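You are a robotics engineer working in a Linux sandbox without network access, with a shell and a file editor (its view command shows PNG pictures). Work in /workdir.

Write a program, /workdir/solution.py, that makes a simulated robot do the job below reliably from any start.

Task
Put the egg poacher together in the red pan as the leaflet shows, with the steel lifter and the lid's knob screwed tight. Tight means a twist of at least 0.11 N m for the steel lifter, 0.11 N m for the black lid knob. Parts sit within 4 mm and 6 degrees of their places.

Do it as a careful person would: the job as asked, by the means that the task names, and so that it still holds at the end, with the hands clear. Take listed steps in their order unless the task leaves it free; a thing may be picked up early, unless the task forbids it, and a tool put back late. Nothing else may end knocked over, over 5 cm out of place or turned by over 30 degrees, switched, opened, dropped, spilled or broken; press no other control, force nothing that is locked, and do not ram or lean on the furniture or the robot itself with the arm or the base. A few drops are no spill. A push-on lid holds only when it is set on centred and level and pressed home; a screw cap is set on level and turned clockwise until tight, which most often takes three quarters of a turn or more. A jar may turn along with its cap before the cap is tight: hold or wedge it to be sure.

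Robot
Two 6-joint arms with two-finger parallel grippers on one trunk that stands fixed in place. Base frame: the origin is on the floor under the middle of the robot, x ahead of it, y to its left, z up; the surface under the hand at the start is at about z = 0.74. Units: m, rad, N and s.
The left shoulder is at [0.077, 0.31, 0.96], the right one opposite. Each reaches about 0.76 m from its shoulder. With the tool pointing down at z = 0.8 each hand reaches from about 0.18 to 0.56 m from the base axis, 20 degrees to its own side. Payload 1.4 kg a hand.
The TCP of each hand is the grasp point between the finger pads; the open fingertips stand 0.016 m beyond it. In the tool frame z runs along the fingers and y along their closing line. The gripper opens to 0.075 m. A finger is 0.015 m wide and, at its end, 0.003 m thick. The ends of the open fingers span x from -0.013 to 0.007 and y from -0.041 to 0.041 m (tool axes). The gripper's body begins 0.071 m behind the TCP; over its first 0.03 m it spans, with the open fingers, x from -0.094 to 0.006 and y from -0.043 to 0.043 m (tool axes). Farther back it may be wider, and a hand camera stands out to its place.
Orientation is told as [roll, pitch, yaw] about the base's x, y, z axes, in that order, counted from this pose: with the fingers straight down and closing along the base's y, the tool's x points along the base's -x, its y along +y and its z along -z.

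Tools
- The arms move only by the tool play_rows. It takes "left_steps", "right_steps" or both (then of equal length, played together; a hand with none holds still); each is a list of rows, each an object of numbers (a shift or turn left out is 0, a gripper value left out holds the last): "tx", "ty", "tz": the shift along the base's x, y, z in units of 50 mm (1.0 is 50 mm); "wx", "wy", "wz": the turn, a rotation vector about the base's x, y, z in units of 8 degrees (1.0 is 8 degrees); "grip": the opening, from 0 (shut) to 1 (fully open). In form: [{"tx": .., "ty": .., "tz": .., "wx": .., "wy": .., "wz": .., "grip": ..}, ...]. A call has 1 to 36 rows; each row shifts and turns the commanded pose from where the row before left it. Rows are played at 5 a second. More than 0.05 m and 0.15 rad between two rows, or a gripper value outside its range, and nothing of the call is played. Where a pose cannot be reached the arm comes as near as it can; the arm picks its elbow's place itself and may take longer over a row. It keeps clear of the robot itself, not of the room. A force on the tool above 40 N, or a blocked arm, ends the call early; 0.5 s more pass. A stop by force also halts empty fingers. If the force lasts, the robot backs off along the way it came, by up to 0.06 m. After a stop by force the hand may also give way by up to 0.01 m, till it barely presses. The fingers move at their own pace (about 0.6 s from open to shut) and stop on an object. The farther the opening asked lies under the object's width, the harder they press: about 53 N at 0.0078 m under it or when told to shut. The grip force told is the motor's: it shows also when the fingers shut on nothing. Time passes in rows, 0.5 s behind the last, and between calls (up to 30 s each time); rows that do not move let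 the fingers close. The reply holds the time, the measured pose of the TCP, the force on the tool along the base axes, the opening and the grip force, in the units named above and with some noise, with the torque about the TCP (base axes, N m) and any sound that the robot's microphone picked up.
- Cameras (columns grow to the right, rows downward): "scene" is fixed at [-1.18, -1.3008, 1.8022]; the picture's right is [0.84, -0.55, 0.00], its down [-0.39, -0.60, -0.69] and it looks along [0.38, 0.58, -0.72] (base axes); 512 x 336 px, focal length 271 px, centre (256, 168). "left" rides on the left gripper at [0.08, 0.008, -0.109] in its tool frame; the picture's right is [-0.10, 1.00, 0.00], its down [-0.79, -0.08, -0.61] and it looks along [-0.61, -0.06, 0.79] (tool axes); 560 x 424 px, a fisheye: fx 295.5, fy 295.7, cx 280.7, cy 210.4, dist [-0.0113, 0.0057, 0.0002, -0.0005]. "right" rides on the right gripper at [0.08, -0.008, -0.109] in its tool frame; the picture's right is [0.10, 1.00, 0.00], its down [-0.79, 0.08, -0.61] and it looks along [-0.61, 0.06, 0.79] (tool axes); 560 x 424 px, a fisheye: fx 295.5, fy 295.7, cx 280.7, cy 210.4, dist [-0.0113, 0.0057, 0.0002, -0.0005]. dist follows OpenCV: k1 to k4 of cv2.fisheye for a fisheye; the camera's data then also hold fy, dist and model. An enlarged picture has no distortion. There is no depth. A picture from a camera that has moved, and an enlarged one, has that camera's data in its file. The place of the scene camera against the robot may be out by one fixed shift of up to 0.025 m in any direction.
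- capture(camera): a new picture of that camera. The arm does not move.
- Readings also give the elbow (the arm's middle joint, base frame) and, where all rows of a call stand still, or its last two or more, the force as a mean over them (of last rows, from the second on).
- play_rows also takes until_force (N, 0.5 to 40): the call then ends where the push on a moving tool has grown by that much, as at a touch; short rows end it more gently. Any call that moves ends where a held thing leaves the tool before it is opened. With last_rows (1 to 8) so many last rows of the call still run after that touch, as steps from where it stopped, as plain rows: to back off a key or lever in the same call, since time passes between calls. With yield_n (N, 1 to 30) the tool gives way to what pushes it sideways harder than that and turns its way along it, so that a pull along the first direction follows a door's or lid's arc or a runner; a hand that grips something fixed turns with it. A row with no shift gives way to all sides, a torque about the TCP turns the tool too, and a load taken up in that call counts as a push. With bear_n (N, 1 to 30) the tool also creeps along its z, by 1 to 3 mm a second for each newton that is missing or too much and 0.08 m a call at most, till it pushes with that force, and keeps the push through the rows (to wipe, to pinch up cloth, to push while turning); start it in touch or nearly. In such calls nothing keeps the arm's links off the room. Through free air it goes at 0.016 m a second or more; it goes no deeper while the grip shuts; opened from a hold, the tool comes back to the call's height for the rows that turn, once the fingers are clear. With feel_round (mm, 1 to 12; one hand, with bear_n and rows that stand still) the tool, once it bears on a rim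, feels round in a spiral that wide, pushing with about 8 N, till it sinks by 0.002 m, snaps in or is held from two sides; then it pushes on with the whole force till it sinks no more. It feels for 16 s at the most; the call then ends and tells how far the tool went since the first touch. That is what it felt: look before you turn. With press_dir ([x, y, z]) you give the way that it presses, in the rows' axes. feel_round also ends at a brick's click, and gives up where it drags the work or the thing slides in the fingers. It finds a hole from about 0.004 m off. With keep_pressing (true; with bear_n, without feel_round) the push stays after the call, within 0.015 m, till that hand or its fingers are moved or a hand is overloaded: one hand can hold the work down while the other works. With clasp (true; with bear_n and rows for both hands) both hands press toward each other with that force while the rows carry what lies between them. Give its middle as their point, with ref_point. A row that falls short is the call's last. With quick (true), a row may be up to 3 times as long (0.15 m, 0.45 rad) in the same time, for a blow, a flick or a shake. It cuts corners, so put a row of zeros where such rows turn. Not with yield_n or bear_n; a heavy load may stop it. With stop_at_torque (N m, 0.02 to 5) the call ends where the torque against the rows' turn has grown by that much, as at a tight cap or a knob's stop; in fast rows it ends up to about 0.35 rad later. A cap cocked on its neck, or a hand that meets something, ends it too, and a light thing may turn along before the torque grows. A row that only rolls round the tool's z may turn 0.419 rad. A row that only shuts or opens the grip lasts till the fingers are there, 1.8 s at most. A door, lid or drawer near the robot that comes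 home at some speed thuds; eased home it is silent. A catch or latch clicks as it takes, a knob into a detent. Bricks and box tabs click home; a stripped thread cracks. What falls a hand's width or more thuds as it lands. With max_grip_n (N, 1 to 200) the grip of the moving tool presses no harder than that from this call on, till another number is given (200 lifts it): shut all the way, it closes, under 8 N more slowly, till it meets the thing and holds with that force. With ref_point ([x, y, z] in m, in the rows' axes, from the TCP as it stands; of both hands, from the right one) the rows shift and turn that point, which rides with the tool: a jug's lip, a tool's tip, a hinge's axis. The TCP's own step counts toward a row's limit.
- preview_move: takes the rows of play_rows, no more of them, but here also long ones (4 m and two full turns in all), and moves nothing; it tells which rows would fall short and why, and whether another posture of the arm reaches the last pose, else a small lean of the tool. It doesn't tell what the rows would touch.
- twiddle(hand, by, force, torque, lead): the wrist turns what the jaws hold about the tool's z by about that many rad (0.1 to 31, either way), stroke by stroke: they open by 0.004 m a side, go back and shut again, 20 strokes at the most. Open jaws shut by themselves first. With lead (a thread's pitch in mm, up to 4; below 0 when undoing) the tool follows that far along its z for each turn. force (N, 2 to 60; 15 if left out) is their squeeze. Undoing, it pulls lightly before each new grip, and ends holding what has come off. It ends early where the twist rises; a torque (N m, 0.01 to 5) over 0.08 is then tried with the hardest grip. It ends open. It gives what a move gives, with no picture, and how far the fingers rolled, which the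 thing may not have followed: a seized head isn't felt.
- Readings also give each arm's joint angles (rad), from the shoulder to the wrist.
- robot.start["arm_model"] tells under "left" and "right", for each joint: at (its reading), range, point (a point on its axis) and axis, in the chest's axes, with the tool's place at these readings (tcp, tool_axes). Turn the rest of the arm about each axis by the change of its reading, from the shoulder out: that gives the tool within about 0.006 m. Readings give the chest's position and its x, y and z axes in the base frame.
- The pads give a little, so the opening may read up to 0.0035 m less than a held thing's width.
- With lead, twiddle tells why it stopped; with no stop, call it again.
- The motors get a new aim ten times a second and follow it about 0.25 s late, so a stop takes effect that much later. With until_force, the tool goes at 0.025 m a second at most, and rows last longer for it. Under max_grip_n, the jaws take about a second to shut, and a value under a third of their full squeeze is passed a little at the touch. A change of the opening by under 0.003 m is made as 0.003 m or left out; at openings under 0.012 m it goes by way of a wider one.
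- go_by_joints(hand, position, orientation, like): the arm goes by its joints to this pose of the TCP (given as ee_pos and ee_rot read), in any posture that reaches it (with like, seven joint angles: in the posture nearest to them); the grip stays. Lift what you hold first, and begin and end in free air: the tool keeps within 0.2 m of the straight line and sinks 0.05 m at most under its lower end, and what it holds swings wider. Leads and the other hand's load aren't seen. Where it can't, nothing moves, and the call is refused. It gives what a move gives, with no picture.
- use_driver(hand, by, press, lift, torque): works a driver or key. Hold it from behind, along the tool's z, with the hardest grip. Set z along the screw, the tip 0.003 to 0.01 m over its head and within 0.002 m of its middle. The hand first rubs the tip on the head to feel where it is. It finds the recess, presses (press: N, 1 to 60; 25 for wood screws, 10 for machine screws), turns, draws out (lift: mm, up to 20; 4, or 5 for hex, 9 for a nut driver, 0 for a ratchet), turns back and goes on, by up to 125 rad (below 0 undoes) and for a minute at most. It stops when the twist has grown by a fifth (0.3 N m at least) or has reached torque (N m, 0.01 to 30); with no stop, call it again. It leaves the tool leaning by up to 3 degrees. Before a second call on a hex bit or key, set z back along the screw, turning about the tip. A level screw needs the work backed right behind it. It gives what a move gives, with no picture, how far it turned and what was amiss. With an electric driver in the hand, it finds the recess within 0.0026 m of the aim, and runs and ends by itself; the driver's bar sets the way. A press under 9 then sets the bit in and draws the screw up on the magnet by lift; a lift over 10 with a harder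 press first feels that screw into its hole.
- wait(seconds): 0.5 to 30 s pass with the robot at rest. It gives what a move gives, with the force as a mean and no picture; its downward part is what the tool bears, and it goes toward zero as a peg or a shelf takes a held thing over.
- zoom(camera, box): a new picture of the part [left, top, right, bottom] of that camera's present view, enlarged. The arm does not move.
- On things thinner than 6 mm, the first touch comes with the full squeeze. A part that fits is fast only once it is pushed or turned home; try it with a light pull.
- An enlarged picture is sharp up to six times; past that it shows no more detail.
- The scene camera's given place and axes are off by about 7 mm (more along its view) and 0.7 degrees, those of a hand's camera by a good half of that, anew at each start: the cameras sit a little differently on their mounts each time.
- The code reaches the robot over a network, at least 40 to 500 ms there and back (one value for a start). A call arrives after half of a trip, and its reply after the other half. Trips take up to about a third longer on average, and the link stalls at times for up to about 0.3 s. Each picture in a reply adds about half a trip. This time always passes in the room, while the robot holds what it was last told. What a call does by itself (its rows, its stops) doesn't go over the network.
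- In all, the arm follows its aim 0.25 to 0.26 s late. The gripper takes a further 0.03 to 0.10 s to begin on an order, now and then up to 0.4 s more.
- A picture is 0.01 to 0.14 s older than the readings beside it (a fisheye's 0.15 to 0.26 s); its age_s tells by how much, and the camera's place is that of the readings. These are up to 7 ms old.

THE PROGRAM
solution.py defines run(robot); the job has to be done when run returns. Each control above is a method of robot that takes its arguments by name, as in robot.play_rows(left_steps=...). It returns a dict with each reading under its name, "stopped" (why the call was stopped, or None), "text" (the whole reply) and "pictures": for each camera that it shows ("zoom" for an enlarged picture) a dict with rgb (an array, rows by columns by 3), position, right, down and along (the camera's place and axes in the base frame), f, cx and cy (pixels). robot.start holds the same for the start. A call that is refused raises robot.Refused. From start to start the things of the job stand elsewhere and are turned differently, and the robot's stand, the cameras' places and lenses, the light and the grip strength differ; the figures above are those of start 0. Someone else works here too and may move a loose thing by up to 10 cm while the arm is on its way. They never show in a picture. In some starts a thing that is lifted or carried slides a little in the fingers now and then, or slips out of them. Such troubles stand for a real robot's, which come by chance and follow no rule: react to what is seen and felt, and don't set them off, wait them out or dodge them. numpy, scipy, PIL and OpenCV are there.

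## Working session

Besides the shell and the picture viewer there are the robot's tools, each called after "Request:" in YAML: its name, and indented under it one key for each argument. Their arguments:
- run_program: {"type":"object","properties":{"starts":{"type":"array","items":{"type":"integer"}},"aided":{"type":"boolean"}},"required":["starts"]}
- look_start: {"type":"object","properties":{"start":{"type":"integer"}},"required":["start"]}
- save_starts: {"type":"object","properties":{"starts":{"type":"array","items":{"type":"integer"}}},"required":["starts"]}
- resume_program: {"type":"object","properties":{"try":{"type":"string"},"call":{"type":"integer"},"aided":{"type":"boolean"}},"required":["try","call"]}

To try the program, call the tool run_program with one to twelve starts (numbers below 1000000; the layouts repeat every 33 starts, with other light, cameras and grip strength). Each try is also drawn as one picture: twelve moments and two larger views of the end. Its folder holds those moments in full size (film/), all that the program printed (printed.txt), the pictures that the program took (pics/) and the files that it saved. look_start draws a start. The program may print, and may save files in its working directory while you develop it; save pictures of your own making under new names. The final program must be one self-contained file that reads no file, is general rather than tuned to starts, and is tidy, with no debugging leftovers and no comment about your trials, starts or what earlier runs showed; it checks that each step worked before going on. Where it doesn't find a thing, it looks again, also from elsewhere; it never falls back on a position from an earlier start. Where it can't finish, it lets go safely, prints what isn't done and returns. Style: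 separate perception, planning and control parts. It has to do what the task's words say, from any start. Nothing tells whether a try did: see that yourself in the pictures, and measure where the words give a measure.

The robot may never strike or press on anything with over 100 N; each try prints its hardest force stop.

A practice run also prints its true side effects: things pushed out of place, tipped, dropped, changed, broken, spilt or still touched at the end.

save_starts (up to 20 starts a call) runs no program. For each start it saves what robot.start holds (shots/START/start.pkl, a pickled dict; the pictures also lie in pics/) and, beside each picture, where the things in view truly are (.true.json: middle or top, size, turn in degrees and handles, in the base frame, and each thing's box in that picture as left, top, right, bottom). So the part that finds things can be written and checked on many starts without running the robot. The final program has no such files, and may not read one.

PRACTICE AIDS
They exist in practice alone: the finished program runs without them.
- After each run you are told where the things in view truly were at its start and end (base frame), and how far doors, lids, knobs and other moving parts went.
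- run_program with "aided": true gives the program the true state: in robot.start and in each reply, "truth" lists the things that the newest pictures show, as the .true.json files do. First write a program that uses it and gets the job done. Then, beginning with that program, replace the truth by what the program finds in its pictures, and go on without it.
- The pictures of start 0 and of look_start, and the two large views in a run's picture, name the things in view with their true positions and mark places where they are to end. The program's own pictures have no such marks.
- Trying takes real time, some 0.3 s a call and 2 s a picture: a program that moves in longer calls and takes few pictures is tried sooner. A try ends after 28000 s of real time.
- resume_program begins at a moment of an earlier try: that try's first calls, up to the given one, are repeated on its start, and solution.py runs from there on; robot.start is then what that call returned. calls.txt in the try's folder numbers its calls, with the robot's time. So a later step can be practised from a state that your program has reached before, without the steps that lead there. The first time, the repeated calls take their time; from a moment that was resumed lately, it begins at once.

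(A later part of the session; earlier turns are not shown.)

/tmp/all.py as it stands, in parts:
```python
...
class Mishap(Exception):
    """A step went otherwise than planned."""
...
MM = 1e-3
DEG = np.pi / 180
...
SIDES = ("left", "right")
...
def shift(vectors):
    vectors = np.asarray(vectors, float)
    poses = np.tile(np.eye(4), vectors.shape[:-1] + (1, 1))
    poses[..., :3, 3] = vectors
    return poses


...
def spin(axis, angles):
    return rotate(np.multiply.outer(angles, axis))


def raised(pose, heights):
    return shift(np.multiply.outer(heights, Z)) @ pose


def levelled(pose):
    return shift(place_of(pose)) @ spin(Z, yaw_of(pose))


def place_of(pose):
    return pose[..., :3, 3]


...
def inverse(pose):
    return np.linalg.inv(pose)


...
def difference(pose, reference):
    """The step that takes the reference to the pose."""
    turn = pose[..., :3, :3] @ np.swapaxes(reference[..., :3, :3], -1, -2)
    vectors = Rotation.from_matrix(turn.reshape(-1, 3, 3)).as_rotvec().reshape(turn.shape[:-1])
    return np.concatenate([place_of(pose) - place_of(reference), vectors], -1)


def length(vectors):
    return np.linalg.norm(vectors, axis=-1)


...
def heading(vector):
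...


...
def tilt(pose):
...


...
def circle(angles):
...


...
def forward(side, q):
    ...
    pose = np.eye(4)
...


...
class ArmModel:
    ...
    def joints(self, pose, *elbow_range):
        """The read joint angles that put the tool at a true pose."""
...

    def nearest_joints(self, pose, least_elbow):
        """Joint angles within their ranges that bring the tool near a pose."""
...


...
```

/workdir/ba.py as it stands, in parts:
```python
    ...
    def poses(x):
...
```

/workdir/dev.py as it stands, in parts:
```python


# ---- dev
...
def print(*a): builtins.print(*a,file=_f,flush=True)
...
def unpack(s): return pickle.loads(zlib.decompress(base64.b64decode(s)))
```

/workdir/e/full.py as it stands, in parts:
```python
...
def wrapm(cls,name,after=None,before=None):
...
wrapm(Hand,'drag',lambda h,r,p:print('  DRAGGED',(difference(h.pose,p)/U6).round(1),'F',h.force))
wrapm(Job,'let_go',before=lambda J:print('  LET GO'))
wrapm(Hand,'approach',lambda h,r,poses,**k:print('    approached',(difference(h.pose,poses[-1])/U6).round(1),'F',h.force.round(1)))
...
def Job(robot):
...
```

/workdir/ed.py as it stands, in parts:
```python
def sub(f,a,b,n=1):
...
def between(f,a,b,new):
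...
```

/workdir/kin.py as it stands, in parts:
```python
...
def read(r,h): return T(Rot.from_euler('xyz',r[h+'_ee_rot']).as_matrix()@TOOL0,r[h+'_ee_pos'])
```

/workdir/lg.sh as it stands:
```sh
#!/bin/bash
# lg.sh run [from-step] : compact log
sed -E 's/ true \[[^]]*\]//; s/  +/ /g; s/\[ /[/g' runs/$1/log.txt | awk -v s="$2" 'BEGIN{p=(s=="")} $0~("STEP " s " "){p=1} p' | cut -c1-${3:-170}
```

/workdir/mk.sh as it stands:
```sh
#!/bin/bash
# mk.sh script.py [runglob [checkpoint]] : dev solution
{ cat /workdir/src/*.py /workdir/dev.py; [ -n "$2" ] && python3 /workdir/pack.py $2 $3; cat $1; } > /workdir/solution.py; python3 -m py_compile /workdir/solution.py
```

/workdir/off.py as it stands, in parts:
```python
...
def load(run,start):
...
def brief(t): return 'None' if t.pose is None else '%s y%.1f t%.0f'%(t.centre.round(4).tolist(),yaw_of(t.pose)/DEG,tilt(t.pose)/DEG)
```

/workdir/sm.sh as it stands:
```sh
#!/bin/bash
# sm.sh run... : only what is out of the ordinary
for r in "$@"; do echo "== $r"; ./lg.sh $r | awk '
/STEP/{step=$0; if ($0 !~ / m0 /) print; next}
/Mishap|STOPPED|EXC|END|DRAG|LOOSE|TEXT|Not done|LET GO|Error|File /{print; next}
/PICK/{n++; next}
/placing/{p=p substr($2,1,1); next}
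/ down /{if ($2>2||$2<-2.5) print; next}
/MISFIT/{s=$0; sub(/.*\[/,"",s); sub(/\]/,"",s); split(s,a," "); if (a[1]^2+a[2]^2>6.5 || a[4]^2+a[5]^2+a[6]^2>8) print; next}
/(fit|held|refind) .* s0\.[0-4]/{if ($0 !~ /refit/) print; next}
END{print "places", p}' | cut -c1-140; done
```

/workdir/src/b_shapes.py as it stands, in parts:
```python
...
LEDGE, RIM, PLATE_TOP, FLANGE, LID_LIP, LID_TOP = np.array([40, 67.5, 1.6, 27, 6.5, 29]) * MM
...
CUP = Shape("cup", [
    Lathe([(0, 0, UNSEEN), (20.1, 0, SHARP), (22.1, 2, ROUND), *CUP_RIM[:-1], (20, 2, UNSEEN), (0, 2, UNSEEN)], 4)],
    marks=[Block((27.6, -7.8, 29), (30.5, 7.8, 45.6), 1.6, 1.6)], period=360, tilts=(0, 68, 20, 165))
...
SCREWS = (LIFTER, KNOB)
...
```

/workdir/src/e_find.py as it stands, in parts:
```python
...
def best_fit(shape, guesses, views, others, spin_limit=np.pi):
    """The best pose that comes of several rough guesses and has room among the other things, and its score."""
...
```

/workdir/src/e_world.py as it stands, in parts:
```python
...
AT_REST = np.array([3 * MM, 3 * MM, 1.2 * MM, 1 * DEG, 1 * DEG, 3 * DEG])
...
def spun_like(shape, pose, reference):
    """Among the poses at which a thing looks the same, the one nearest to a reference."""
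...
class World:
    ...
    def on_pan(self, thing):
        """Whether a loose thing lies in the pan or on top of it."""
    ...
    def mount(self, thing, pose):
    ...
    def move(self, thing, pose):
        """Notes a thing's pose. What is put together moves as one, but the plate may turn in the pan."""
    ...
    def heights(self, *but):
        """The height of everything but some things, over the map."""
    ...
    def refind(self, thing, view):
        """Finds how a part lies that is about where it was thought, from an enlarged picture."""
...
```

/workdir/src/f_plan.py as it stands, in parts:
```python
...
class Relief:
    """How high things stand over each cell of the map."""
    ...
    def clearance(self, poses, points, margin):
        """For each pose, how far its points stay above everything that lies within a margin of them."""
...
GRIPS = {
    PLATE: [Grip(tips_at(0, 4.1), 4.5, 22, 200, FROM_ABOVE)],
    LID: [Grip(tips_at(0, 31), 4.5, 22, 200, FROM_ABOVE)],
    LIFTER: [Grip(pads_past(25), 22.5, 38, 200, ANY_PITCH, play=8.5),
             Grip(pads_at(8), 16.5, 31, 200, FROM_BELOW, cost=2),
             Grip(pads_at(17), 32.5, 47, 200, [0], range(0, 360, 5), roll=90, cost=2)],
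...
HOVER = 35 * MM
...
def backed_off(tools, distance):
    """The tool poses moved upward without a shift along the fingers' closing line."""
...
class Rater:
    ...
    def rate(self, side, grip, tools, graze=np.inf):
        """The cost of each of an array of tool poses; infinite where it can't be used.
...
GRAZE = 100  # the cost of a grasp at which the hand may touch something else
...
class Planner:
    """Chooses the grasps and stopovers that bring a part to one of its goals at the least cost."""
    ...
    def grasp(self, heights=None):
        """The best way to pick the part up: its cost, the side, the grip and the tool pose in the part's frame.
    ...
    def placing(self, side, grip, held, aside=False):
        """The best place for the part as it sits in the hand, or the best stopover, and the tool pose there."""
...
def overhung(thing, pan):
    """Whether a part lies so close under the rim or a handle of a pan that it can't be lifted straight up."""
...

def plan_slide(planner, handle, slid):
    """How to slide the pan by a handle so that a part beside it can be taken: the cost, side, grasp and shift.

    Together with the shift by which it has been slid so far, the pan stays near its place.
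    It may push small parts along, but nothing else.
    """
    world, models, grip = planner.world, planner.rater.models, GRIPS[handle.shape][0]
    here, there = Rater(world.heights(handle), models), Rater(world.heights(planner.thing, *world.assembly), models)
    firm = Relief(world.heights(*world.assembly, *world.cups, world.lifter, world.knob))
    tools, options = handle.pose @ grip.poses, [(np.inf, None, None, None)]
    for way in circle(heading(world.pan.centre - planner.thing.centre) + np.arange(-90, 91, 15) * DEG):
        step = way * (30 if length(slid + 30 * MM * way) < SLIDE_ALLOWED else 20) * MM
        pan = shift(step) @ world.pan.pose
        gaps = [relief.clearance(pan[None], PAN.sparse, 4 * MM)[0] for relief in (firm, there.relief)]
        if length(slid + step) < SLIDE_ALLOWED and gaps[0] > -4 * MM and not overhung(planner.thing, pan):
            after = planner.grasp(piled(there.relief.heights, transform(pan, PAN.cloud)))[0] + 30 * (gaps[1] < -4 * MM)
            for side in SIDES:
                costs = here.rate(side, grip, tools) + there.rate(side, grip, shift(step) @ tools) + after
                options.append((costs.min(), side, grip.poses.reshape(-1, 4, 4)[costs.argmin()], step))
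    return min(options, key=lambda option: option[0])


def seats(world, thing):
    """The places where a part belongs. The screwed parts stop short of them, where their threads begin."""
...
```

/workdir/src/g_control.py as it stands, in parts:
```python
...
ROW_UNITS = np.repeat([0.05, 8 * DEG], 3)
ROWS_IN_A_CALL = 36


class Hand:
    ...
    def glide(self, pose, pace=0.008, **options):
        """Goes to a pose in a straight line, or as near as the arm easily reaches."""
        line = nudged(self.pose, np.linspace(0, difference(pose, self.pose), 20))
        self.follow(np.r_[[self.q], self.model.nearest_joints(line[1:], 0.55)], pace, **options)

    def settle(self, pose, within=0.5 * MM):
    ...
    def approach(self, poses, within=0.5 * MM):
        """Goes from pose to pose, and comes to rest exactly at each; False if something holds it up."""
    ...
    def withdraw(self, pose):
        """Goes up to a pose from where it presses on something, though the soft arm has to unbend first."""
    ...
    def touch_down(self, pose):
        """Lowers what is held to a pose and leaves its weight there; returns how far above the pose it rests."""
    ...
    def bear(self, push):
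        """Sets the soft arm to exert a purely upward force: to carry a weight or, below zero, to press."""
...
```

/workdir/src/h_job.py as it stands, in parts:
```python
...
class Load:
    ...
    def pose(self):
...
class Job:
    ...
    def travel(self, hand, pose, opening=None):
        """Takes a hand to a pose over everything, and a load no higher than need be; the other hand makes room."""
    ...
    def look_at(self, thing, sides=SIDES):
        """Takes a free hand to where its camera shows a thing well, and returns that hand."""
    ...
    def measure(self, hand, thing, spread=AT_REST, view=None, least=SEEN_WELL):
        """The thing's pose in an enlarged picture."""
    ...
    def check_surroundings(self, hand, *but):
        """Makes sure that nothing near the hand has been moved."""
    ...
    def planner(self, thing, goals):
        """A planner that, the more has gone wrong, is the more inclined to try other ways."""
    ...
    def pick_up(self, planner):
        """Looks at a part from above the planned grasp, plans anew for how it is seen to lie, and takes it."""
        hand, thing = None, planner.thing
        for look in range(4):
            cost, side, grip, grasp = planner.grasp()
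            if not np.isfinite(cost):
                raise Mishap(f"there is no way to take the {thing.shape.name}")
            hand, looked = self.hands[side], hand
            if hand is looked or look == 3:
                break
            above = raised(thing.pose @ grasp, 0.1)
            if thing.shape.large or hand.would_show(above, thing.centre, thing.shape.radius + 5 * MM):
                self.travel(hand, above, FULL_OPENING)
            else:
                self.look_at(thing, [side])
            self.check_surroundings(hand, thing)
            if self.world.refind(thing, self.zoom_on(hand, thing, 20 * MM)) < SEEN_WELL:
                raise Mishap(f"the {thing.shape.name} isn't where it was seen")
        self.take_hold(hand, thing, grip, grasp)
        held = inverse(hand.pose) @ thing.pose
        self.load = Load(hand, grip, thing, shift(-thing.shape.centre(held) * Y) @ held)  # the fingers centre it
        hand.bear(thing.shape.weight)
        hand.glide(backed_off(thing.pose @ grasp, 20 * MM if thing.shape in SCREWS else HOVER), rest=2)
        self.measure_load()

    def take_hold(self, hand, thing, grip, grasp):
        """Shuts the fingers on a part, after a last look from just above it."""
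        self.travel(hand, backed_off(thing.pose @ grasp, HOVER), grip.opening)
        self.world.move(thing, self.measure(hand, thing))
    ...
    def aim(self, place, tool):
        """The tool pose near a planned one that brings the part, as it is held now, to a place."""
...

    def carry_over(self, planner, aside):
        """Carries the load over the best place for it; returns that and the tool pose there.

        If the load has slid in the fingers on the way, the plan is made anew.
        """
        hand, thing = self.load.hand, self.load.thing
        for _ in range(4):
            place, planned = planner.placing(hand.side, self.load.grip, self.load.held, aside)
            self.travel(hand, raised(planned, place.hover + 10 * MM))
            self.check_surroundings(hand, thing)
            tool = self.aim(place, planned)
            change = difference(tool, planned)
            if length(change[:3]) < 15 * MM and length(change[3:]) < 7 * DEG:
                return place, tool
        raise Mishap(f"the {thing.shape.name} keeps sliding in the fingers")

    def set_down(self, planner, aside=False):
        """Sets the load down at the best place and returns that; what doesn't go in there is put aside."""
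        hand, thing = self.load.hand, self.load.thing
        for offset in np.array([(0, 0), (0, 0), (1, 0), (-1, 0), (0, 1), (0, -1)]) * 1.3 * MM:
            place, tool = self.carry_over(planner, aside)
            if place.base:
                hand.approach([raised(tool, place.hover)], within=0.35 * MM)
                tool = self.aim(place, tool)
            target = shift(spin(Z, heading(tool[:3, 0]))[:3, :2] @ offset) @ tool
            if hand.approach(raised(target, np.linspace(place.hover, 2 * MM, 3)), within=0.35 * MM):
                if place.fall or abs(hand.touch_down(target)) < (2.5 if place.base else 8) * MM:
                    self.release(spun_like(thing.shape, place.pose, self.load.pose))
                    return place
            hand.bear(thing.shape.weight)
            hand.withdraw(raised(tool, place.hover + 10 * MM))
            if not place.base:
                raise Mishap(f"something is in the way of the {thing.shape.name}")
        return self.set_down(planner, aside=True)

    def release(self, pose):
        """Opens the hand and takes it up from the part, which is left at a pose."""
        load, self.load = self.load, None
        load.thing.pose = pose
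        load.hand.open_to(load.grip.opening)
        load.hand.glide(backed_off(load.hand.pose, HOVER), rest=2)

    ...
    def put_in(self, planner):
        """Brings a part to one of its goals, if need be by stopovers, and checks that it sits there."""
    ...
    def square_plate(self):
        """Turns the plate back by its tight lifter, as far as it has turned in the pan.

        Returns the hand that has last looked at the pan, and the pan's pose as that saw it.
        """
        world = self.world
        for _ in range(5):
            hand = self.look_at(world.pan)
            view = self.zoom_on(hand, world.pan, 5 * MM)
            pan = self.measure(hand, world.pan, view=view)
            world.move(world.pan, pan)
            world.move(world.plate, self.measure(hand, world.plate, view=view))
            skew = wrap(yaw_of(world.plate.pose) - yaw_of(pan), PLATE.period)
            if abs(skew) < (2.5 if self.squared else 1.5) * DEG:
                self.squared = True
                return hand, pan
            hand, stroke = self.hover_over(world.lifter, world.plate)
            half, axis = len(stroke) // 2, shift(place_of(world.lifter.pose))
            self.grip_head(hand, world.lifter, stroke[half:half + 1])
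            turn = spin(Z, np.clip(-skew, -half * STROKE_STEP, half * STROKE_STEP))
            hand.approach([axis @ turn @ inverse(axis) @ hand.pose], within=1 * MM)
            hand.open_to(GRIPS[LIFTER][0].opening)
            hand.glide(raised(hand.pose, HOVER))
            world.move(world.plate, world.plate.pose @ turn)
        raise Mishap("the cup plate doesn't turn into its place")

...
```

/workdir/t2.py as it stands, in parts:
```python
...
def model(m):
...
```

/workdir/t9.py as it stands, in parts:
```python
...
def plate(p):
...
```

```bash
cd /workdir && cat ed.py && cat > /tmp/e1.py <<'E'
from ed import *
sub('h_job','''        for _ in range(5):
            hand = self.look_at(world.pan)''','''        for attempt in range(5):
            hand = self.look_at(world.pan)''')
sub('h_job','''if abs(skew) < (2.5 if self.squared else 1.5) * DEG:''','''if abs(skew) < (1.2 + 0.3 * (attempt + self.mishaps)) * DEG:''')
sub('h_job','''                raise Mishap(f"something is in the way of the {thing.shape.name}")
''','''                raise Mishap(f"something is in the way of the {thing.shape.name}")
            self.aim(place, tool)  # the base may have moved, and the load may have swung
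''')
sub('h_job','''        hand.bear(thing.shape.weight)
        hand.glide(backed_off(thing.pose @ grasp, 20 * MM if thing.shape in SCREWS else HOVER), rest=2)
''','''        hand.bear(thing.shape.weight)
        tool = thing.pose @ grasp
        for step in way_out(planner, side, grip, tool):
            tool = shift(step) @ tool
            hand.glide(tool, pace=0.004, rest=2)
        hand.glide(backed_off(tool, 20 * MM if thing.shape in SCREWS else HOVER), rest=2)
''')
sub('f_plan','''def plan_slide(planner, handle, slid):''','''def way_out(planner, side, grip, tool):
    """The steps that take a part that is held at a tool pose from under the pan's rim or handle, if it lies there."""
    world, thing = planner.world, planner.thing
    if overhung(thing, world.pan.pose) and not world.on_pan(thing):
        others = Relief(world.heights(thing, *world.assembly))
        ways = circle(heading(thing.centre - world.pan.centre) + np.array([0, 30, -30, 60, -60]) * DEG)
        for step in np.concatenate(np.multiply.outer(np.arange(10, 81, 10) * MM, ways)):
            slides = shift(np.linspace(0, step, 5) + 2 * MM * Z)
            if others.clearance(slides @ thing.pose, thing.shape.sparse, 0).min() > -2 * MM \\
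                    and np.isfinite(planner.rater.rate(side, grip, slides @ tool, GRAZE)).all() \\
                    and not overhung(thing, shift(-step) @ world.pan.pose):
                return [2 * MM * Z, step]
    return []


def plan_slide(planner, handle, slid):''')
E
PYTHONPATH=. python3 /tmp/e1.py && cat pack.py && grep -n "" runs/045_start163/calls.txt | sed -n 655,680p | tr '\n' ';'
```

```text
def sub(f,a,b,n=1):
    p='/workdir/'+(f if '.' in f else 'src/'+f+'.py'); s=open(p).read()
    assert s.count(a)>=1, (f,a)
    assert n==0 or s.count(a)==n, (f,a,s.count(a))
    open(p,'w').write(s.replace(a,b))
def between(f,a,b,new):
    p='/workdir/'+(f if '.' in f else 'src/'+f+'.py'); s=open(p).read(); i=s.index(a); j=s.index(b,i) if b else len(s)
    open(p,'w').write(s[:i]+new+s[j:])
import pickle,zlib,base64,sys,glob
d=glob.glob('runs/'+sys.argv[1])[0]
L=pickle.load(open(d+'/log.pkl','rb')); S=[e['state'] for e in L if e['tag']=='state' and e['state']['step']==int(sys.argv[2])][0]
print('STATE=unpack(%r)'%base64.b64encode(zlib.compress(pickle.dumps(S))).decode()); print(d,'call',S['call'],file=sys.stderr)
655:655 1091.0 s play_rows;656:656 1092.0 s play_rows;657:657 1093.0 s play_rows;658:658 1094.1 s play_rows;659:659 1095.1 s play_rows;660:660 1096.1 s play_rows;661:661 1097.2 s play_rows;662:662 1098.2 s play_rows;663:663 1100.0 s play_rows;664:664 1101.0 s play_rows;665:665 1102.1 s play_rows;666:666 1103.1 s play_rows;667:667 1104.2 s play_rows;668:668 1105.2 s play_rows;669:669 1106.8 s play_rows;670:670 1107.8 s play_rows;671:671 1108.9 s play_rows;672:672 1110.0 s play_rows;673:673 1111.0 s play_rows;674:674 1112.0 s play_rows;675:675 1113.1 s play_rows;676:676 1114.1 s play_rows;677:677 1115.9 s play_rows;678:678 1118.4 s play_rows;679:679 1118.5 s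 zoom;680:680 1122.2 s play_rows;
```

```bash
cd /workdir && grep capture runs/045_start163/calls.txt | awk '{printf $1" "}'; cat > t88.py <<'E'
from off import *
import base64,zlib
W,models,view,names=load('045_start163',163)
P=pickle.load(open('/tmp/k163.pkl','rb'))
W.move(W.pan,P[0]); W.mount(W.plate,levelled(P[0])@shift(LEDGE*Z)); W.mount(W.lifter,W.plate.pose@shift(PLATE_TOP*Z))
W.cups[0].pose=P[8]@spin(Z,0)
v=view('651_zoom','right'); print(W.refind(W.cups[0],v),brief(W.cups[0]))
i=W.things.index; st=pickle.load(open('shots/163/start.pkl','rb'))
S=dict(models={s:(m.given_mount,m.errors) for s,m in models.items()},poses=[t.pose for t in W.things],former=[None]*12,asm={i(t):p for t,p in W.assembly.items()},maps=[np.packbits(m) for m in (W.table,W.cloth,W.rack)],active='left',lens={s:{k:v for k,v in st['pictures'][s].items() if k!='rgb'} for s in SIDES},flags=(True,True,False,[11],0),load=None,step=5,call=0)
open('/tmp/s163.py','w').write('STATE=unpack(%r)\n'%base64.b64encode(zlib.compress(pickle.dumps(S))).decode())
cup=W.cups[0]; pl=Planner(W,cup,seats(W,cup),models,np.random.default_rng(0)); c,side,grip,g=pl.grasp(); print(c,side,overhung(cup,W.pan.pose))
t=time.time(); print(way_out(pl,side,grip,cup.pose@g),time.time()-t)
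E
export OMP_NUM_THREADS=1 OPENBLAS_NUM_THREADS=1; python3 t88.py
```

```text
3 5 7 9 11 13 15 17 19 21 24 26 28 30 32 34 36 38 40 42 47 70 101 122 156 178 212 229 496 523 570 573 599 606 608 610 612 614 616 618 620 622 624 627 629 631 633 635 637 639 641 643 645 651 681 729 752 798 825 869 893 913 920 922 924 926 928 930 932 934 936 938 941 943 945 947 949 951 953 955 957 959 962 984 1072 1102 1143 1165 misfit 0.0006749936656894544
0.6506985 [0.3831, -0.0049, 0.7636] y145.8 t11
11.839310642766272 right True
[array([0., 0., 0.]), array([-0.04, -0.01,  0.  ])] 0.18939876556396484
```

```bash
cd /workdir && sed -n 643,652p runs/045_start163/calls.txt && { cat /tmp/s163.py; echo 'UNTIL=7'; cat <<'E'
_fc=Job.fit_cup
def _first(J):
    c=J.world.cups[0]
    if c in J.world.assembly: return _fc(J)
    J.put_in(J.planner(c,seats(J.world,c)))
Job.fit_cup=_first
_wo=way_out
def way_out(*a):
    r=_wo(*a); print('  WAY OUT',r); return r
E
cat e/full.py; } > /tmp/x.py && ./mk.sh /tmp/x.py && echo built
```

```text
643 1029.0 s capture
644 1031.6 s play_rows
645 1031.7 s capture
646 1034.3 s play_rows
647 1068.4 s play_rows
648 1068.5 s zoom
649 1082.8 s play_rows
650 1085.9 s play_rows
651 1086.0 s capture
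652 1086.3 s zoom
built
```

Request:
resume_program:
  try: "045_start163"
  call: 646

```text
start 163: the program ran to its end; ended at 1289 s after 191 calls; force stops 0; side effects: none; picture: runs/047_start163/film.png
truly, at the start (base frame, m): red poacher pan middle [0.534, 0.04, 0.774], turned -90.0 degrees; cup plate middle [0.515, 0.397, 0.767], turned -95.0 degrees; poaching cup middle [0.476, 0.25, 0.773], turned 158.0 degrees; poaching cup middle [0.336, 0.284, 0.773], turned 48.0 degrees; poaching cup middle [0.342, 0.019, 0.763], turned 80.0 degrees; poaching cup middle [0.318, -0.277, 0.768], turned -42.0 degrees; glass lid middle [0.535, -0.301, 0.773], turned -90.0 degrees; steel lifter middle [0.713, 0.351, 0.752], turned 37.0 degrees; black lid knob middle [0.371, -0.082, 0.757], turned 91.0 degrees; grey draining board middle [0.463, 0.353, 0.749], turned -95.0 degrees; cream draining board middle [0.489, -0.255, 0.745], turned -90.0 degrees
truly, at the end (base frame, m): red poacher pan middle [0.505, 0.016, 0.774], turned -88.0 degrees; cup plate middle [0.504, 0.015, 0.788], turned -90.0 degrees; poaching cup middle [0.468, 0.05, 0.778], turned 134.0 degrees; poaching cup middle [0.336, 0.284, 0.773], turned 48.0 degrees; poaching cup middle [0.468, -0.021, 0.778], turned -136.0 degrees; poaching cup middle [0.318, -0.277, 0.768], turned -42.0 degrees; glass lid middle [0.535, -0.301, 0.773], turned -90.0 degrees; steel lifter middle [0.504, 0.015, 0.799], turned -3.0 degrees; black lid knob middle [0.371, -0.082, 0.757], turned 91.0 degrees; grey draining board middle [0.463, 0.353, 0.749], turned -95.0 degrees; cream draining board middle [0.489, -0.255, 0.745], turned -90.0 degrees
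```

```bash
cd /workdir && ./lg.sh 047_start163 | head -50 | cut -c1-130; ls runs/047_start163/pics | grep png | sort -n | head -12
```

```text
[0 0s] STEP 5 put a cup in m0 cpu 1 mem 111
[0 0s] PICK cup [0.383, -0.005, 0.764] y146 t11 cost 11.8
 look_at cup right [0.357, -0.009, 0.938] q [0.77 0.57 1.23 1.18 0.09 0.5 ]
 watch pan 0.75
 watch lid knob 0.78
 #4 fit cup s0.80 moved [0. -0. -0. -0. -0. 0.] y144.9 t0.4 
 #5 refind cup s0.80 [0.384, -0.003, 0.763] y145 t0 
 #6 fit cup s0.78 moved [-0.8 -1.1 0.4 -0. 0.4 0.4] y145.3 t0.4 
 approached [0.3 -0.6 -0.1 -0.2 -0. 0.4] F [-0.7 -0.6 -0.1]
 WAY OUT [array([0., 0., 0.]), array([-0.04, -0.01, 0. ])]
 #7 held cup s0.84 moved [0.3 -1. 0.3 -0.3 0.2 -0.2] y144.6 t0.8 
 picked right grip0 pitch -5 w 0.0152 F [-0.8 0.1 -0.1] q [1.02 0.62 1.65 0.88 0.1 -1.52]
 placing stop [0.428, -0.156, 0.75] tilt 0 q [0.59 0.71 1.6 0.85 0.1 -1.25]
 #9 held cup s0.82 moved [-0.1 0.2 0.3 0.2 -0.1 0. ] y104.7 t0.9 
 approached [0.4 0.5 -0.1 -0.1 -0.2 -0.2] F [-0.2 0.2 -0.4]
 down 0.1 [-0.8 -0.5 0. -0.3 0. 0. ] F [0. -0.1 0.2]
[53 1109s] PICK cup [0.428, -0.156, 0.773] y105 t0 cost 6.2
 look_at cup right [0.399, -0.176, 0.936] q [0.39 0.53 1.34 1.29 0.03 -0.16]
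 watch glass lid 0.7
 watch lid knob 0.72
 #11 fit cup s0.80 moved [-0. 0. -0. 0. 0. 0.] y105.5 t0.3 
 #12 refind cup s0.79 [0.428, -0.157, 0.773] y106 t0 
 #13 fit cup s0.84 moved [0.9 -0.7 0. -0.5 -0.1 -0.4] y105.2 t0.3 
 approached [-1.1 0. -0.3 -0.2 0.5 -0.4] F [-0.2 -0.7 -0.1]
 WAY OUT []
 #14 held cup s0.84 moved [0. 0.8 0.1 -0.2 -0. -0.8] y104.4 t0.5 
 picked right grip0 pitch 5 w 0.0152 F [-0.3 -1.3 -0.3] q [0.38 0.59 1.65 0.93 0.11 1.68]
 placing goal [0.474, -0.025, 0.757] tilt 0 q [0.61 1.03 0.96 1.07 0. -0.23]
 watch pan 0.81
 watch lid knob 0.74
 #16 held cup s0.78 moved [0.5 -0.2 0.2 -0.1 -0.1 0.2] y-133.3 t0.6 
 #17 fit cup plate s0.74 moved [-0.2 2.8 -0.7 0.9 -0.3 -1.9] y-0.1 t0.9 
 approached [1. 1. 2. 0.3 -0.4 0.1] F [-0.1 -1.5 0.2]
 #18 held cup s0.74 moved [0.3 0.2 0.1 -0.1 0. 0.3] y-134.6 t0.5 
 #19 fit cup plate s0.77 moved [0.5 -0.7 -0.5 0.2 -0.3 -0.2] y-0.2 t0.4 
 approached [0.1 -0.2 -0. -0.2 -0.1 -0.1] F [0.2 -0.2 -0.6]
 down 0.3 [-0.4 -0.6 0.9 -0.2 0.2 -0.1] F [-0.6 0.1 -0.6]
 #20 fit cup plate s0.78 moved [0.3 -0.3 0.4 0.8 -0.5 0.3] y0.1 t1.0 
 #21 fit cup s0.72 moved [0.1 -1. 0.7 0.2 -0.4 -1.4] y-136.6 t0.4 
 MISFIT cup [-0.5 -0.4 0.3 0.2 -0.4 -1.7]
[123 1194s] STEP 6 put a cup in m0 cpu 11 mem 293
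[123 1194s] PICK cup [0.483, 0.247, 0.772] y158 t1 cost 4.3
 #24 fit cup s0.84 moved [0. 0. 0. 0. -0. -0.] y157.5 t0.6 
 #25 refind cup s0.84 [0.482, 0.246, 0.773] y158 t1 
 #26 fit cup s0.81 moved [-0.2 0.5 -0.1 0.2 -0. 0.1] y157.6 t0.6 
 approached [0. -0. 0. -0.1 -0.2 -0.1] F [-0.3 0.3 -0.3]
 WAY OUT []
 #27 held cup s0.78 moved [0.5 1.1 -0. 0.2 -0.1 0.1] y157.8 t0.5 
 picked left grip0 pitch 5 w 0.0152 F [0.4 -0.2 0.5] q [-0.12 0.68 1.51 0.89 0.04 0.29]
 placing goal [0.474, 0.049, 0.756] tilt 0 q [-0.54 0.95 1.12 1. 0.04 0.28]
703_right.png
704_zoom.png
706_zoom.png
727_zoom.png
729_right.png
730_zoom.png
756_right.png
757_zoom.png
759_zoom.png
776_zoom.png
778_right.png
779_zoom.png
```

```bash
cd /workdir && sed -n 530,572p runs/045_start163/calls.txt | awk '{printf "%s:%s:%s ", $1,$2,substr($4,1,1)}'; cat > solution.py <<'E'
def run(robot):
    print(robot.start["text"])
E
```

```text
530:859.7:p 531:860.7:p 532:861.7:p 533:862.8:p 534:863.8:p 535:863.9:z 536:864.3:z 537:866.7:p 538:867.5:p 539:868.4:p 540:869.2:p 541:870.0:p 542:870.9:p 543:871.7:p 544:872.5:p 545:873.4:p 546:875.4:p 547:876.4:p 548:877.3:p 549:878.1:p 550:878.9:p 551:879.8:p 552:880.6:p 553:881.5:p 554:882.3:p 555:884.2:p 556:885.0:p 557:886.0:p 558:886.8:p 559:887.7:p 560:888.6:p 561:889.4:p 562:890.3:p 563:891.1:p 564:893.3:p 565:894.4:p 566:895.4:p 567:897.8:p 568:900.5:p 569:904.2:p 570:904.3:c 571:904.6:z 572:910.6:p 
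```

Request:
resume_program:
  try: "045_start163"
  call: 568

```text
start 163: the program ran to its end; ended at 901 s after 0 calls; force stops 0; side effects: poach cup3 is still touched; picture: runs/048_start163/film.png
truly, at the start (base frame, m): red poacher pan middle [0.534, 0.04, 0.774], turned -90.0 degrees; cup plate middle [0.515, 0.397, 0.767], turned -95.0 degrees; poaching cup middle [0.476, 0.25, 0.773], turned 158.0 degrees; poaching cup middle [0.336, 0.284, 0.773], turned 48.0 degrees; poaching cup middle [0.342, 0.019, 0.763], turned 80.0 degrees; poaching cup middle [0.318, -0.277, 0.768], turned -42.0 degrees; glass lid middle [0.535, -0.301, 0.773], turned -90.0 degrees; steel lifter middle [0.713, 0.351, 0.752], turned 37.0 degrees; black lid knob middle [0.371, -0.082, 0.757], turned 91.0 degrees; grey draining board middle [0.463, 0.353, 0.749], turned -95.0 degrees; cream draining board middle [0.489, -0.255, 0.745], turned -90.0 degrees
truly, at the end (base frame, m): red poacher pan middle [0.505, 0.016, 0.774], turned -88.0 degrees; cup plate middle [0.504, 0.015, 0.788], turned -90.0 degrees; poaching cup middle [0.476, 0.25, 0.773], turned 158.0 degrees; poaching cup middle [0.336, 0.284, 0.773], turned 48.0 degrees; poaching cup middle [0.541, 0.053, 0.84], turned 47.0 degrees; poaching cup middle [0.318, -0.277, 0.768], turned -42.0 degrees; glass lid middle [0.535, -0.301, 0.773], turned -90.0 degrees; steel lifter middle [0.504, 0.015, 0.799], turned -3.0 degrees; black lid knob middle [0.371, -0.082, 0.757], turned 91.0 degrees; leaflet middle [0.78, 0.02, 0.873], turned -93.0 degrees; grey draining board middle [0.463, 0.353, 0.749], turned -95.0 degrees; cream draining board middle [0.489, -0.255, 0.745], turned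 -90.0 degrees
time: 900.5
left_ee_pos: [0.2741, 0.4389, 0.9998]
left_ee_rot: [0.0, -0.16, 0.155]
left_ft_force: [-0.7, -0.2, 0.6]
left_mean force: [-0.03, -0.07, 0.19]
left_moment: [0.04, -0.03, 0.01]
left_grip_width: 0.0749
left_grip_force: 0.0
left_joint angles: [-0.55, -0.045, 0.0, 1.775, 1.264, 1.51, -0.391]
left_elbow: [0.0669, 0.3041, 1.224]
right_ee_pos: [0.5588, 0.0749, 0.8544]
right_ee_rot: [0.005, -0.637, 0.8]
right_ft_force: [1.1, -0.8, -0.2]
right_mean force: [-0.15, -0.27, 0.12]
right_moment: [0.02, 0.01, 0.02]
right_grip_width: 0.0152
right_grip_force: 16.9
right_joint angles: [0.625, 1.208, 0.0, 0.525, 0.782, 1.463, -0.141]
right_elbow: [0.2758, -0.144, 1.0539]
right joints allow a turn about the tool's z of: [2.269, -1.92]
chest position: [-0.0001, -0.0001, 0.9601]
chest axes: [[1.0, 0.0, 0.0], [0.0, 1.0, 0.0], [0.0, 0.0, 1.0]]
```

```bash
cd /workdir && cat > t89.py <<'E'
from off import *
W,models,view,names=load('045_start163',163)
W.mount(W.plate,levelled(W.pan.pose)@shift(LEDGE*Z)); W.mount(W.lifter,W.plate.pose@shift(PLATE_TOP*Z))
pickle.dump(([t.pose for t in W.things],{s:(m.given_mount,m.errors) for s,m in models.items()}),open('/tmp/w163.pkl','wb'))
for n in ('570_zoom','573_zoom','574_zoom','584_zoom','585_zoom','621_zoom'):
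    v=view(n,'right',0.0152); print(n,'tool',place_of(v.tool).round(4).tolist(),'read',place_of(forward('right',v.q)).round(4).tolist(),'q',v.q,'pitch %.0f'%(180-tilt(v.tool)/DEG))
    if n in('574_zoom','585_zoom'):
        p,s=W.measure(W.plate,v,AT_REST); print('  plate',place_of(p).round(4).tolist(),s)
    else:
        g=[v.tool@inverse(GRIPS[CUP][0].poses[k,0]) for k in range(0,17,2)]; p,s=best_fit(CUP,g,[v],[],0); print('  cup',place_of(p).round(4).tolist(),tilt(p)/DEG,s,(inverse(v.tool)@p)[:3].round(3).tolist())
E
export OMP_NUM_THREADS=1 OPENBLAS_NUM_THREADS=1; python3 t89.py
```

```text
misfit 0.0006749936656894544
570_zoom tool [0.348, 0.0348, 0.821] read [0.3453, 0.0387, 0.8217] q [ 0.76  0.45  2.09 -0.08 -0.42 -0.47] pitch 45
  cup [0.3438, 0.0181, 0.7707] 0.20352480988090832 0.73963416 [[-0.711, -0.012, -0.703, 0.048], [-0.02, 1.0, 0.002, 0.001], [0.703, 0.016, -0.711, 0.024]]
573_zoom tool [0.5843, 0.0813, 0.8551] read [0.5809, 0.088, 0.8561] q [ 0.62  1.13  0.73  0.49 -0.11 -0.13] pitch 45
  cup [0.5732, 0.0705, 0.8035] 2.650675632127467 0.79250234 [[-0.74, -0.01, -0.673, 0.047], [-0.015, 1.0, 0.002, 0.001], [0.673, 0.011, -0.74, 0.026]]
574_zoom tool [0.5844, 0.0813, 0.8551] read [0.581, 0.088, 0.8561] q [ 0.62  1.14  0.73  0.49 -0.11 -0.13] pitch 45
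  plate [0.5404, 0.0365, 0.7811] 0.69182706
584_zoom tool [0.5875, 0.0843, 0.8377] read [0.584, 0.0913, 0.8385] q [ 0.62  1.29  0.47  0.65 -0.11 -0.13] pitch 42
  cup [0.5768, 0.0741, 0.7846] 4.305927170179429 0.69132775 [[-0.79, -0.009, -0.613, 0.047], [-0.012, 1.0, 0.001, 0.0], [0.613, 0.008, -0.79, 0.029]]
585_zoom tool [0.5875, 0.0843, 0.8377] read [0.584, 0.0913, 0.8385] q [ 0.62  1.29  0.47  0.65 -0.11 -0.13] pitch 42
  plate [0.5395, 0.0376, 0.7819] 0.7147126
621_zoom tool [0.4136, 0.1581, 0.8224] read [0.4087, 0.1633, 0.8254] q [0.96 0.91 1.23 0.35 0.2  0.25] pitch 38
  cup [0.3949, 0.1454, 0.7888] 13.559615946877003 0.34814915 [[-0.622, -0.032, -0.782, 0.039], [0.005, 0.999, -0.045, 0.001], [0.783, -0.032, -0.622, 0.012]]
```

```bash
cd /workdir && cat > /tmp/e2.py <<'E'
from ed import *
between('h_job','    def carry_over(self','    def release(self','''    def carry_over(self, planner, aside):
        """Carries the load close over the best place for it; returns that and the tool pose there.

        If the load slides in the fingers so far that the plan no longer serves, the plan is made anew.
        """
        hand, thing = self.load.hand, self.load.thing
        for _ in range(4):
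            place, planned = planner.placing(hand.side, self.load.grip, self.load.held, aside)
            self.travel(hand, raised(planned, place.hover + 10 * MM))
            self.check_surroundings(hand, thing)
            tool = self.aim(place, planned)
            change = difference(tool, planned)
            if length(change[:3]) < 15 * MM and length(change[3:]) < 7 * DEG and hand.reaches(tool):
                if place.base:
                    hand.approach([raised(tool, place.hover)], within=0.35 * MM)
                    tool = self.aim(place, tool)
                if hand.reaches(tool):
                    return place, tool
        raise Mishap(f"the {thing.shape.name} keeps sliding in the fingers")

    def set_down(self, planner, aside=False):
        """Sets the load down at the best place and returns that; what doesn't go in there is put aside."""
        hand, thing = self.load.hand, self.load.thing
        for offset in np.array([(0, 0), (0, 0), (1, 0), (-1, 0), (0, 1), (0, -1)]) * 1.3 * MM:
            place, tool = self.carry_over(planner, aside)
            target = shift(spin(Z, heading(tool[:3, 0]))[:3, :2] @ offset) @ tool
            if hand.approach(raised(target, np.linspace(place.hover, 2 * MM, 3)), within=0.35 * MM):
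                if place.fall or abs(hand.touch_down(target)) < (2.5 if place.base else 8) * MM:
                    self.release(spun_like(thing.shape, place.pose, self.load.pose))
                    return place
            hand.bear(thing.shape.weight)
            hand.withdraw(raised(tool, place.hover + 10 * MM))
            if not place.base:
                raise Mishap(f"something is in the way of the {thing.shape.name}")
            self.aim(place, tool)  # the base may have moved, and the load may have swung
        return self.set_down(planner, aside=True)

''')
sub('g_control','''ROWS_IN_A_CALL = 36
''','''ROWS_IN_A_CALL = 36
LEAST_ELBOW = 0.55  # the arm is stretched no farther for fine work
''')
sub('g_control','''self.model.nearest_joints(line[1:], 0.55)], pace, **options)
''','''self.model.nearest_joints(line[1:], LEAST_ELBOW)], pace, **options)

    def reaches(self, pose):
        """Whether gliding to a pose gets the tool there, or all but."""
        nearest = self.model.tool(self.model.nearest_joints(pose, LEAST_ELBOW))
        return length(place_of(nearest) - place_of(pose)) < 2 * MM
''')
sub('e/full.py','''wrapm(Job,'let_go',''','''def _reach(h,r,p):
    q=h.model.joints(p); s=length(place_of(h.model.tool(h.model.nearest_joints(p,LEAST_ELBOW)))-place_of(p))/MM
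    if q[2]<0.68 or s>0.1: print('  REACH',r,'elbow %.2f short %.1f'%(q[2],s))
wrapm(Hand,'reaches',_reach)
_wo=way_out
def way_out(*a):
    r=_wo(*a)
    if r: print('  WAY OUT',r[1].round(3).tolist())
    return r
wrapm(Job,'let_go',''')
sub('sm.sh','Mishap|STOPPED|','Mishap|REACH|WAY OUT|STOPPED|')
E
PYTHONPATH=. python3 /tmp/e2.py && cat > t90.py <<'E'
from lib import *
import base64,zlib
s=open('/tmp/s163.py').read(); S=pickle.loads(zlib.decompress(base64.b64decode(eval(s[len('STATE=unpack('):-2]))))
S['poses']=pickle.load(open('/tmp/w163.pkl','rb'))[0]; S['active']='left'
open('/tmp/s163b.py','w').write('STATE=unpack(%r)\n'%base64.b64encode(zlib.compress(pickle.dumps(S))).decode())
# with the cup in the hand, as at the first picture over the pan
held=np.array([[-0.711,-0.012,-0.703,0.048],[-0.02,1.0,0.002,0.001],[0.703,0.016,-0.711,0.024],[0,0,0,1]]); held[:3,:3]=Rotation.from_matrix(held[:3,:3]).as_matrix()
S['load']=('right',6,0,held); S['active']='right'
open('/tmp/s163c.py','w').write('STATE=unpack(%r)\n'%base64.b64encode(zlib.compress(pickle.dumps(S))).decode())
E
python3 t90.py; sed -n 516,526p runs/045_start163/calls.txt; { cat /tmp/s163c.py; echo 'UNTIL=7'; cat e/full.py; } > /tmp/x.py && ./mk.sh /tmp/x.py && echo built
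```

```text
516 841.6 s play_rows
517 842.6 s play_rows
518 843.6 s play_rows
519 845.5 s play_rows
520 847.9 s play_rows
521 848.0 s zoom
522 852.3 s play_rows
523 852.5 s capture
524 852.7 s zoom
525 853.1 s zoom
526 855.4 s play_rows
built
```

Request:
resume_program:
  try: "045_start163"
  call: 521

```text
start 163: the program ran to its end; ended at 1071 s after 177 calls; force stops 0; side effects: none; picture: runs/049_start163/film.png
truly, at the start (base frame, m): red poacher pan middle [0.534, 0.04, 0.774], turned -90.0 degrees; cup plate middle [0.515, 0.397, 0.767], turned -95.0 degrees; poaching cup middle [0.476, 0.25, 0.773], turned 158.0 degrees; poaching cup middle [0.336, 0.284, 0.773], turned 48.0 degrees; poaching cup middle [0.342, 0.019, 0.763], turned 80.0 degrees; poaching cup middle [0.318, -0.277, 0.768], turned -42.0 degrees; glass lid middle [0.535, -0.301, 0.773], turned -90.0 degrees; steel lifter middle [0.713, 0.351, 0.752], turned 37.0 degrees; black lid knob middle [0.371, -0.082, 0.757], turned 91.0 degrees; grey draining board middle [0.463, 0.353, 0.749], turned -95.0 degrees; cream draining board middle [0.489, -0.255, 0.745], turned -90.0 degrees
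truly, at the end (base frame, m): red poacher pan middle [0.537, 0.038, 0.774], turned -90.0 degrees; cup plate middle [0.535, 0.038, 0.788], turned -90.0 degrees; poaching cup middle [0.499, 0.003, 0.778], turned -135.0 degrees; poaching cup middle [0.336, 0.284, 0.773], turned 48.0 degrees; poaching cup middle [0.57, 0.074, 0.778], turned 47.0 degrees; poaching cup middle [0.318, -0.277, 0.768], turned -42.0 degrees; glass lid middle [0.535, -0.301, 0.773], turned -90.0 degrees; steel lifter middle [0.535, 0.038, 0.799], turned -4.0 degrees; black lid knob middle [0.371, -0.082, 0.757], turned 91.0 degrees; grey draining board middle [0.463, 0.353, 0.749], turned -95.0 degrees; cream draining board middle [0.489, -0.255, 0.745], turned -90.0 degrees
```

```bash
cd /workdir && ./lg.sh 049_start163 | head -60 | cut -c1-130
```

```text
[0 0s] STEP 5 put a cup in m0 cpu 1 mem 114
 placing goal [0.575, 0.071, 0.755] tilt 0 q [0.62 1.21 0.77 0.38 -0.12 -0.13]
 #4 held cup s0.79 moved [1.3 0.3 -0.8 1.5 -1.5 0.1] y44.9 t2.7 
 #5 fit cup plate s0.83 moved [1.3 0.5 1.2 -0.2 -0.3 0.5] y-0.1 t0.4 
 REACH True elbow 0.59 short 0.0
 approached [0.3 -0.1 -0.5 0.2 0.1 -0.1] F [0.5 0.7 -0.3]
 #6 held cup s0.80 moved [1.8 2.3 -2.2 3.2 -3. 0.2] y45.0 t4.4 
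 #7 fit cup plate s0.80 moved [-0.3 0.6 0.8 -0.2 -0.2 0.1] y-0.0 t0.3 
 REACH False elbow 0.24 short 16.6
 placing stop [0.498, -0.15, 0.75] tilt 0 q [0.35 0.61 1.88 -0.02 0.03 0.02]
 watch pan 0.74
 #9 held cup s0.82 moved [0.6 0.1 -0.3 0. -0.2 0.3] y18.0 t0.4 
 approached [0.2 0.2 -0.1 0.1 0.2 -0.1] F [-0.4 0.1 0.4]
 down -0.8 [0.1 0.2 -0.1 -0.3 0. -0.3] F [0. 0.8 0. ]
[40 898s] PICK cup [0.498, -0.15, 0.773] y17 t0 cost 12.0
 watch pan 0.75
 #11 fit cup s0.83 moved [-0. -0. 0. 0. -0. 0.] y17.6 t1.3 
 #12 refind cup s0.83 [0.497, -0.15, 0.773] y18 t1 
 #13 fit cup s0.86 moved [1.1 -0.7 -1.2 -0.5 1.4 -0.5] y17.1 t0.2 
 approached [0.1 -0.3 -0.2 0.1 0.1 -0. ] F [0.3 -0.5 0. ]
 #14 held cup s0.81 moved [0.4 0.2 0.9 -0.1 -0. -0. ] y17.0 t0.9 
 picked right grip0 pitch 45 w 0.0155 F [-0.4 0.4 -0.7] q [0.35 0.51 2. -0.14 0.04 0.03]
 placing goal fall [0.576, 0.072, 0.757] tilt 0 q [0.62 1.2 0.79 0.38 -0.11 -0.11]
 #16 held cup s0.82 moved [0.2 -0.1 0.4 0. -0. 0. ] y43.6 t0.7 
 #17 fit cup plate s0.81 moved [-0.8 1.1 -0.7 -0.2 -0.3 0.2] y0.2 t0.4 
 approached [-1.3 -0.5 -2.3 -0. 0.2 0.1] F [-0.1 0.2 0.1]
 #18 held cup s0.83 moved [-0.4 -0.3 -0.1 0.1 0.1 0.1] y45.4 t0.3 
 #19 fit cup plate s0.79 moved [0.2 0.1 0.8 -0.2 -0.2 0. ] y0.2 t0.3 
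 approached [-0.2 -0.2 -0.2 0.1 0. 0.2] F [0.6 0.2 -0.3]
 #20 fit cup plate s0.79 moved [0.8 -0.8 0.6 0.1 0.8 0.4] y0.6 t0.8 
 #21 fit cup s0.77 moved [0.1 -0.4 0.4 -0. -0. 1.5] y46.7 t0.0 
 MISFIT cup [-0.4 0.2 -0.2 -0. -0. 1.1]
[105 971s] STEP 6 put a cup in m0 cpu 11 mem 293
[105 971s] PICK cup [0.483, 0.247, 0.772] y158 t1 cost 26.0
 watch pan 0.72
 #24 fit cup s0.81 moved [-0. 0. 0. 0. -0. -0.] y157.1 t0.3 
 #25 refind cup s0.81 [0.481, 0.245, 0.772] y157 t0 
 #26 fit cup s0.79 moved [0.1 0.4 -0.5 0.1 0.1 0.3] y157.4 t0.1 
 approached [-0.3 0.2 0.9 0. -0.5 -0.1] F [-0.1 0.3 0.5]
 #27 held cup s0.71 moved [1.6 -0.7 -0.7 0.1 -0.5 1.5] y158.9 t1.0 
 picked left grip1 pitch 35 w 0.062 F [-0.6 -0.6 0.1] q [-0.04 0.44 2.05 0.13 0.3 0.46]
 placing goal fall [0.505, 0.001, 0.757] tilt 0 q [-0.7 1.08 0.91 0.99 -0.57 -1.23]
 watch pan 0.77
 #29 held cup s0.74 moved [0.5 -0.2 0.2 -0. 0. -0.9] y-135.3 t0.4 
 #30 fit cup plate s0.73 moved [-0.5 -2.5 -1.1 0.2 -0.3 -0.8] y-0.2 t0.4 
 approached [0. -0. 1.5 0.3 0.1 -0.1] F [0.4 -0.9 -0.3]
 #31 held cup s0.70 moved [0.7 0.5 0.2 -0. -0. -0.9] y-136.2 t0.3 
 #32 fit cup plate s0.68 moved [0. -0.5 -0.1 0.3 -0.5 -0. ] y-0.3 t0.6 
 approached [-0.7 -0.3 0.6 -0.1 0. -0. ] F [0.8 -0.1 -0.5]
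 #33 fit cup plate s0.76 moved [0.6 0.5 -0.6 0.4 -0.4 -0.1] y-0.3 t0.6 
 #34 fit cup s0.72 moved [0.3 0.2 -1.1 0.1 -0.3 1.7] y-133.5 t0.3 
 MISFIT cup [-0.3 -0.3 -0.5 0.1 -0.3 1.8]
Not done: put a cup in; put a cup in; check the cups; put the lid on; set the knob on its stud; screw the knob tight.
[177 1071s] END cpu 22 mem 332
```

```bash
cd /workdir && ./mk.sh e/full.py && grep -c "STATE=unpack" solution.py
```

```text
0
```

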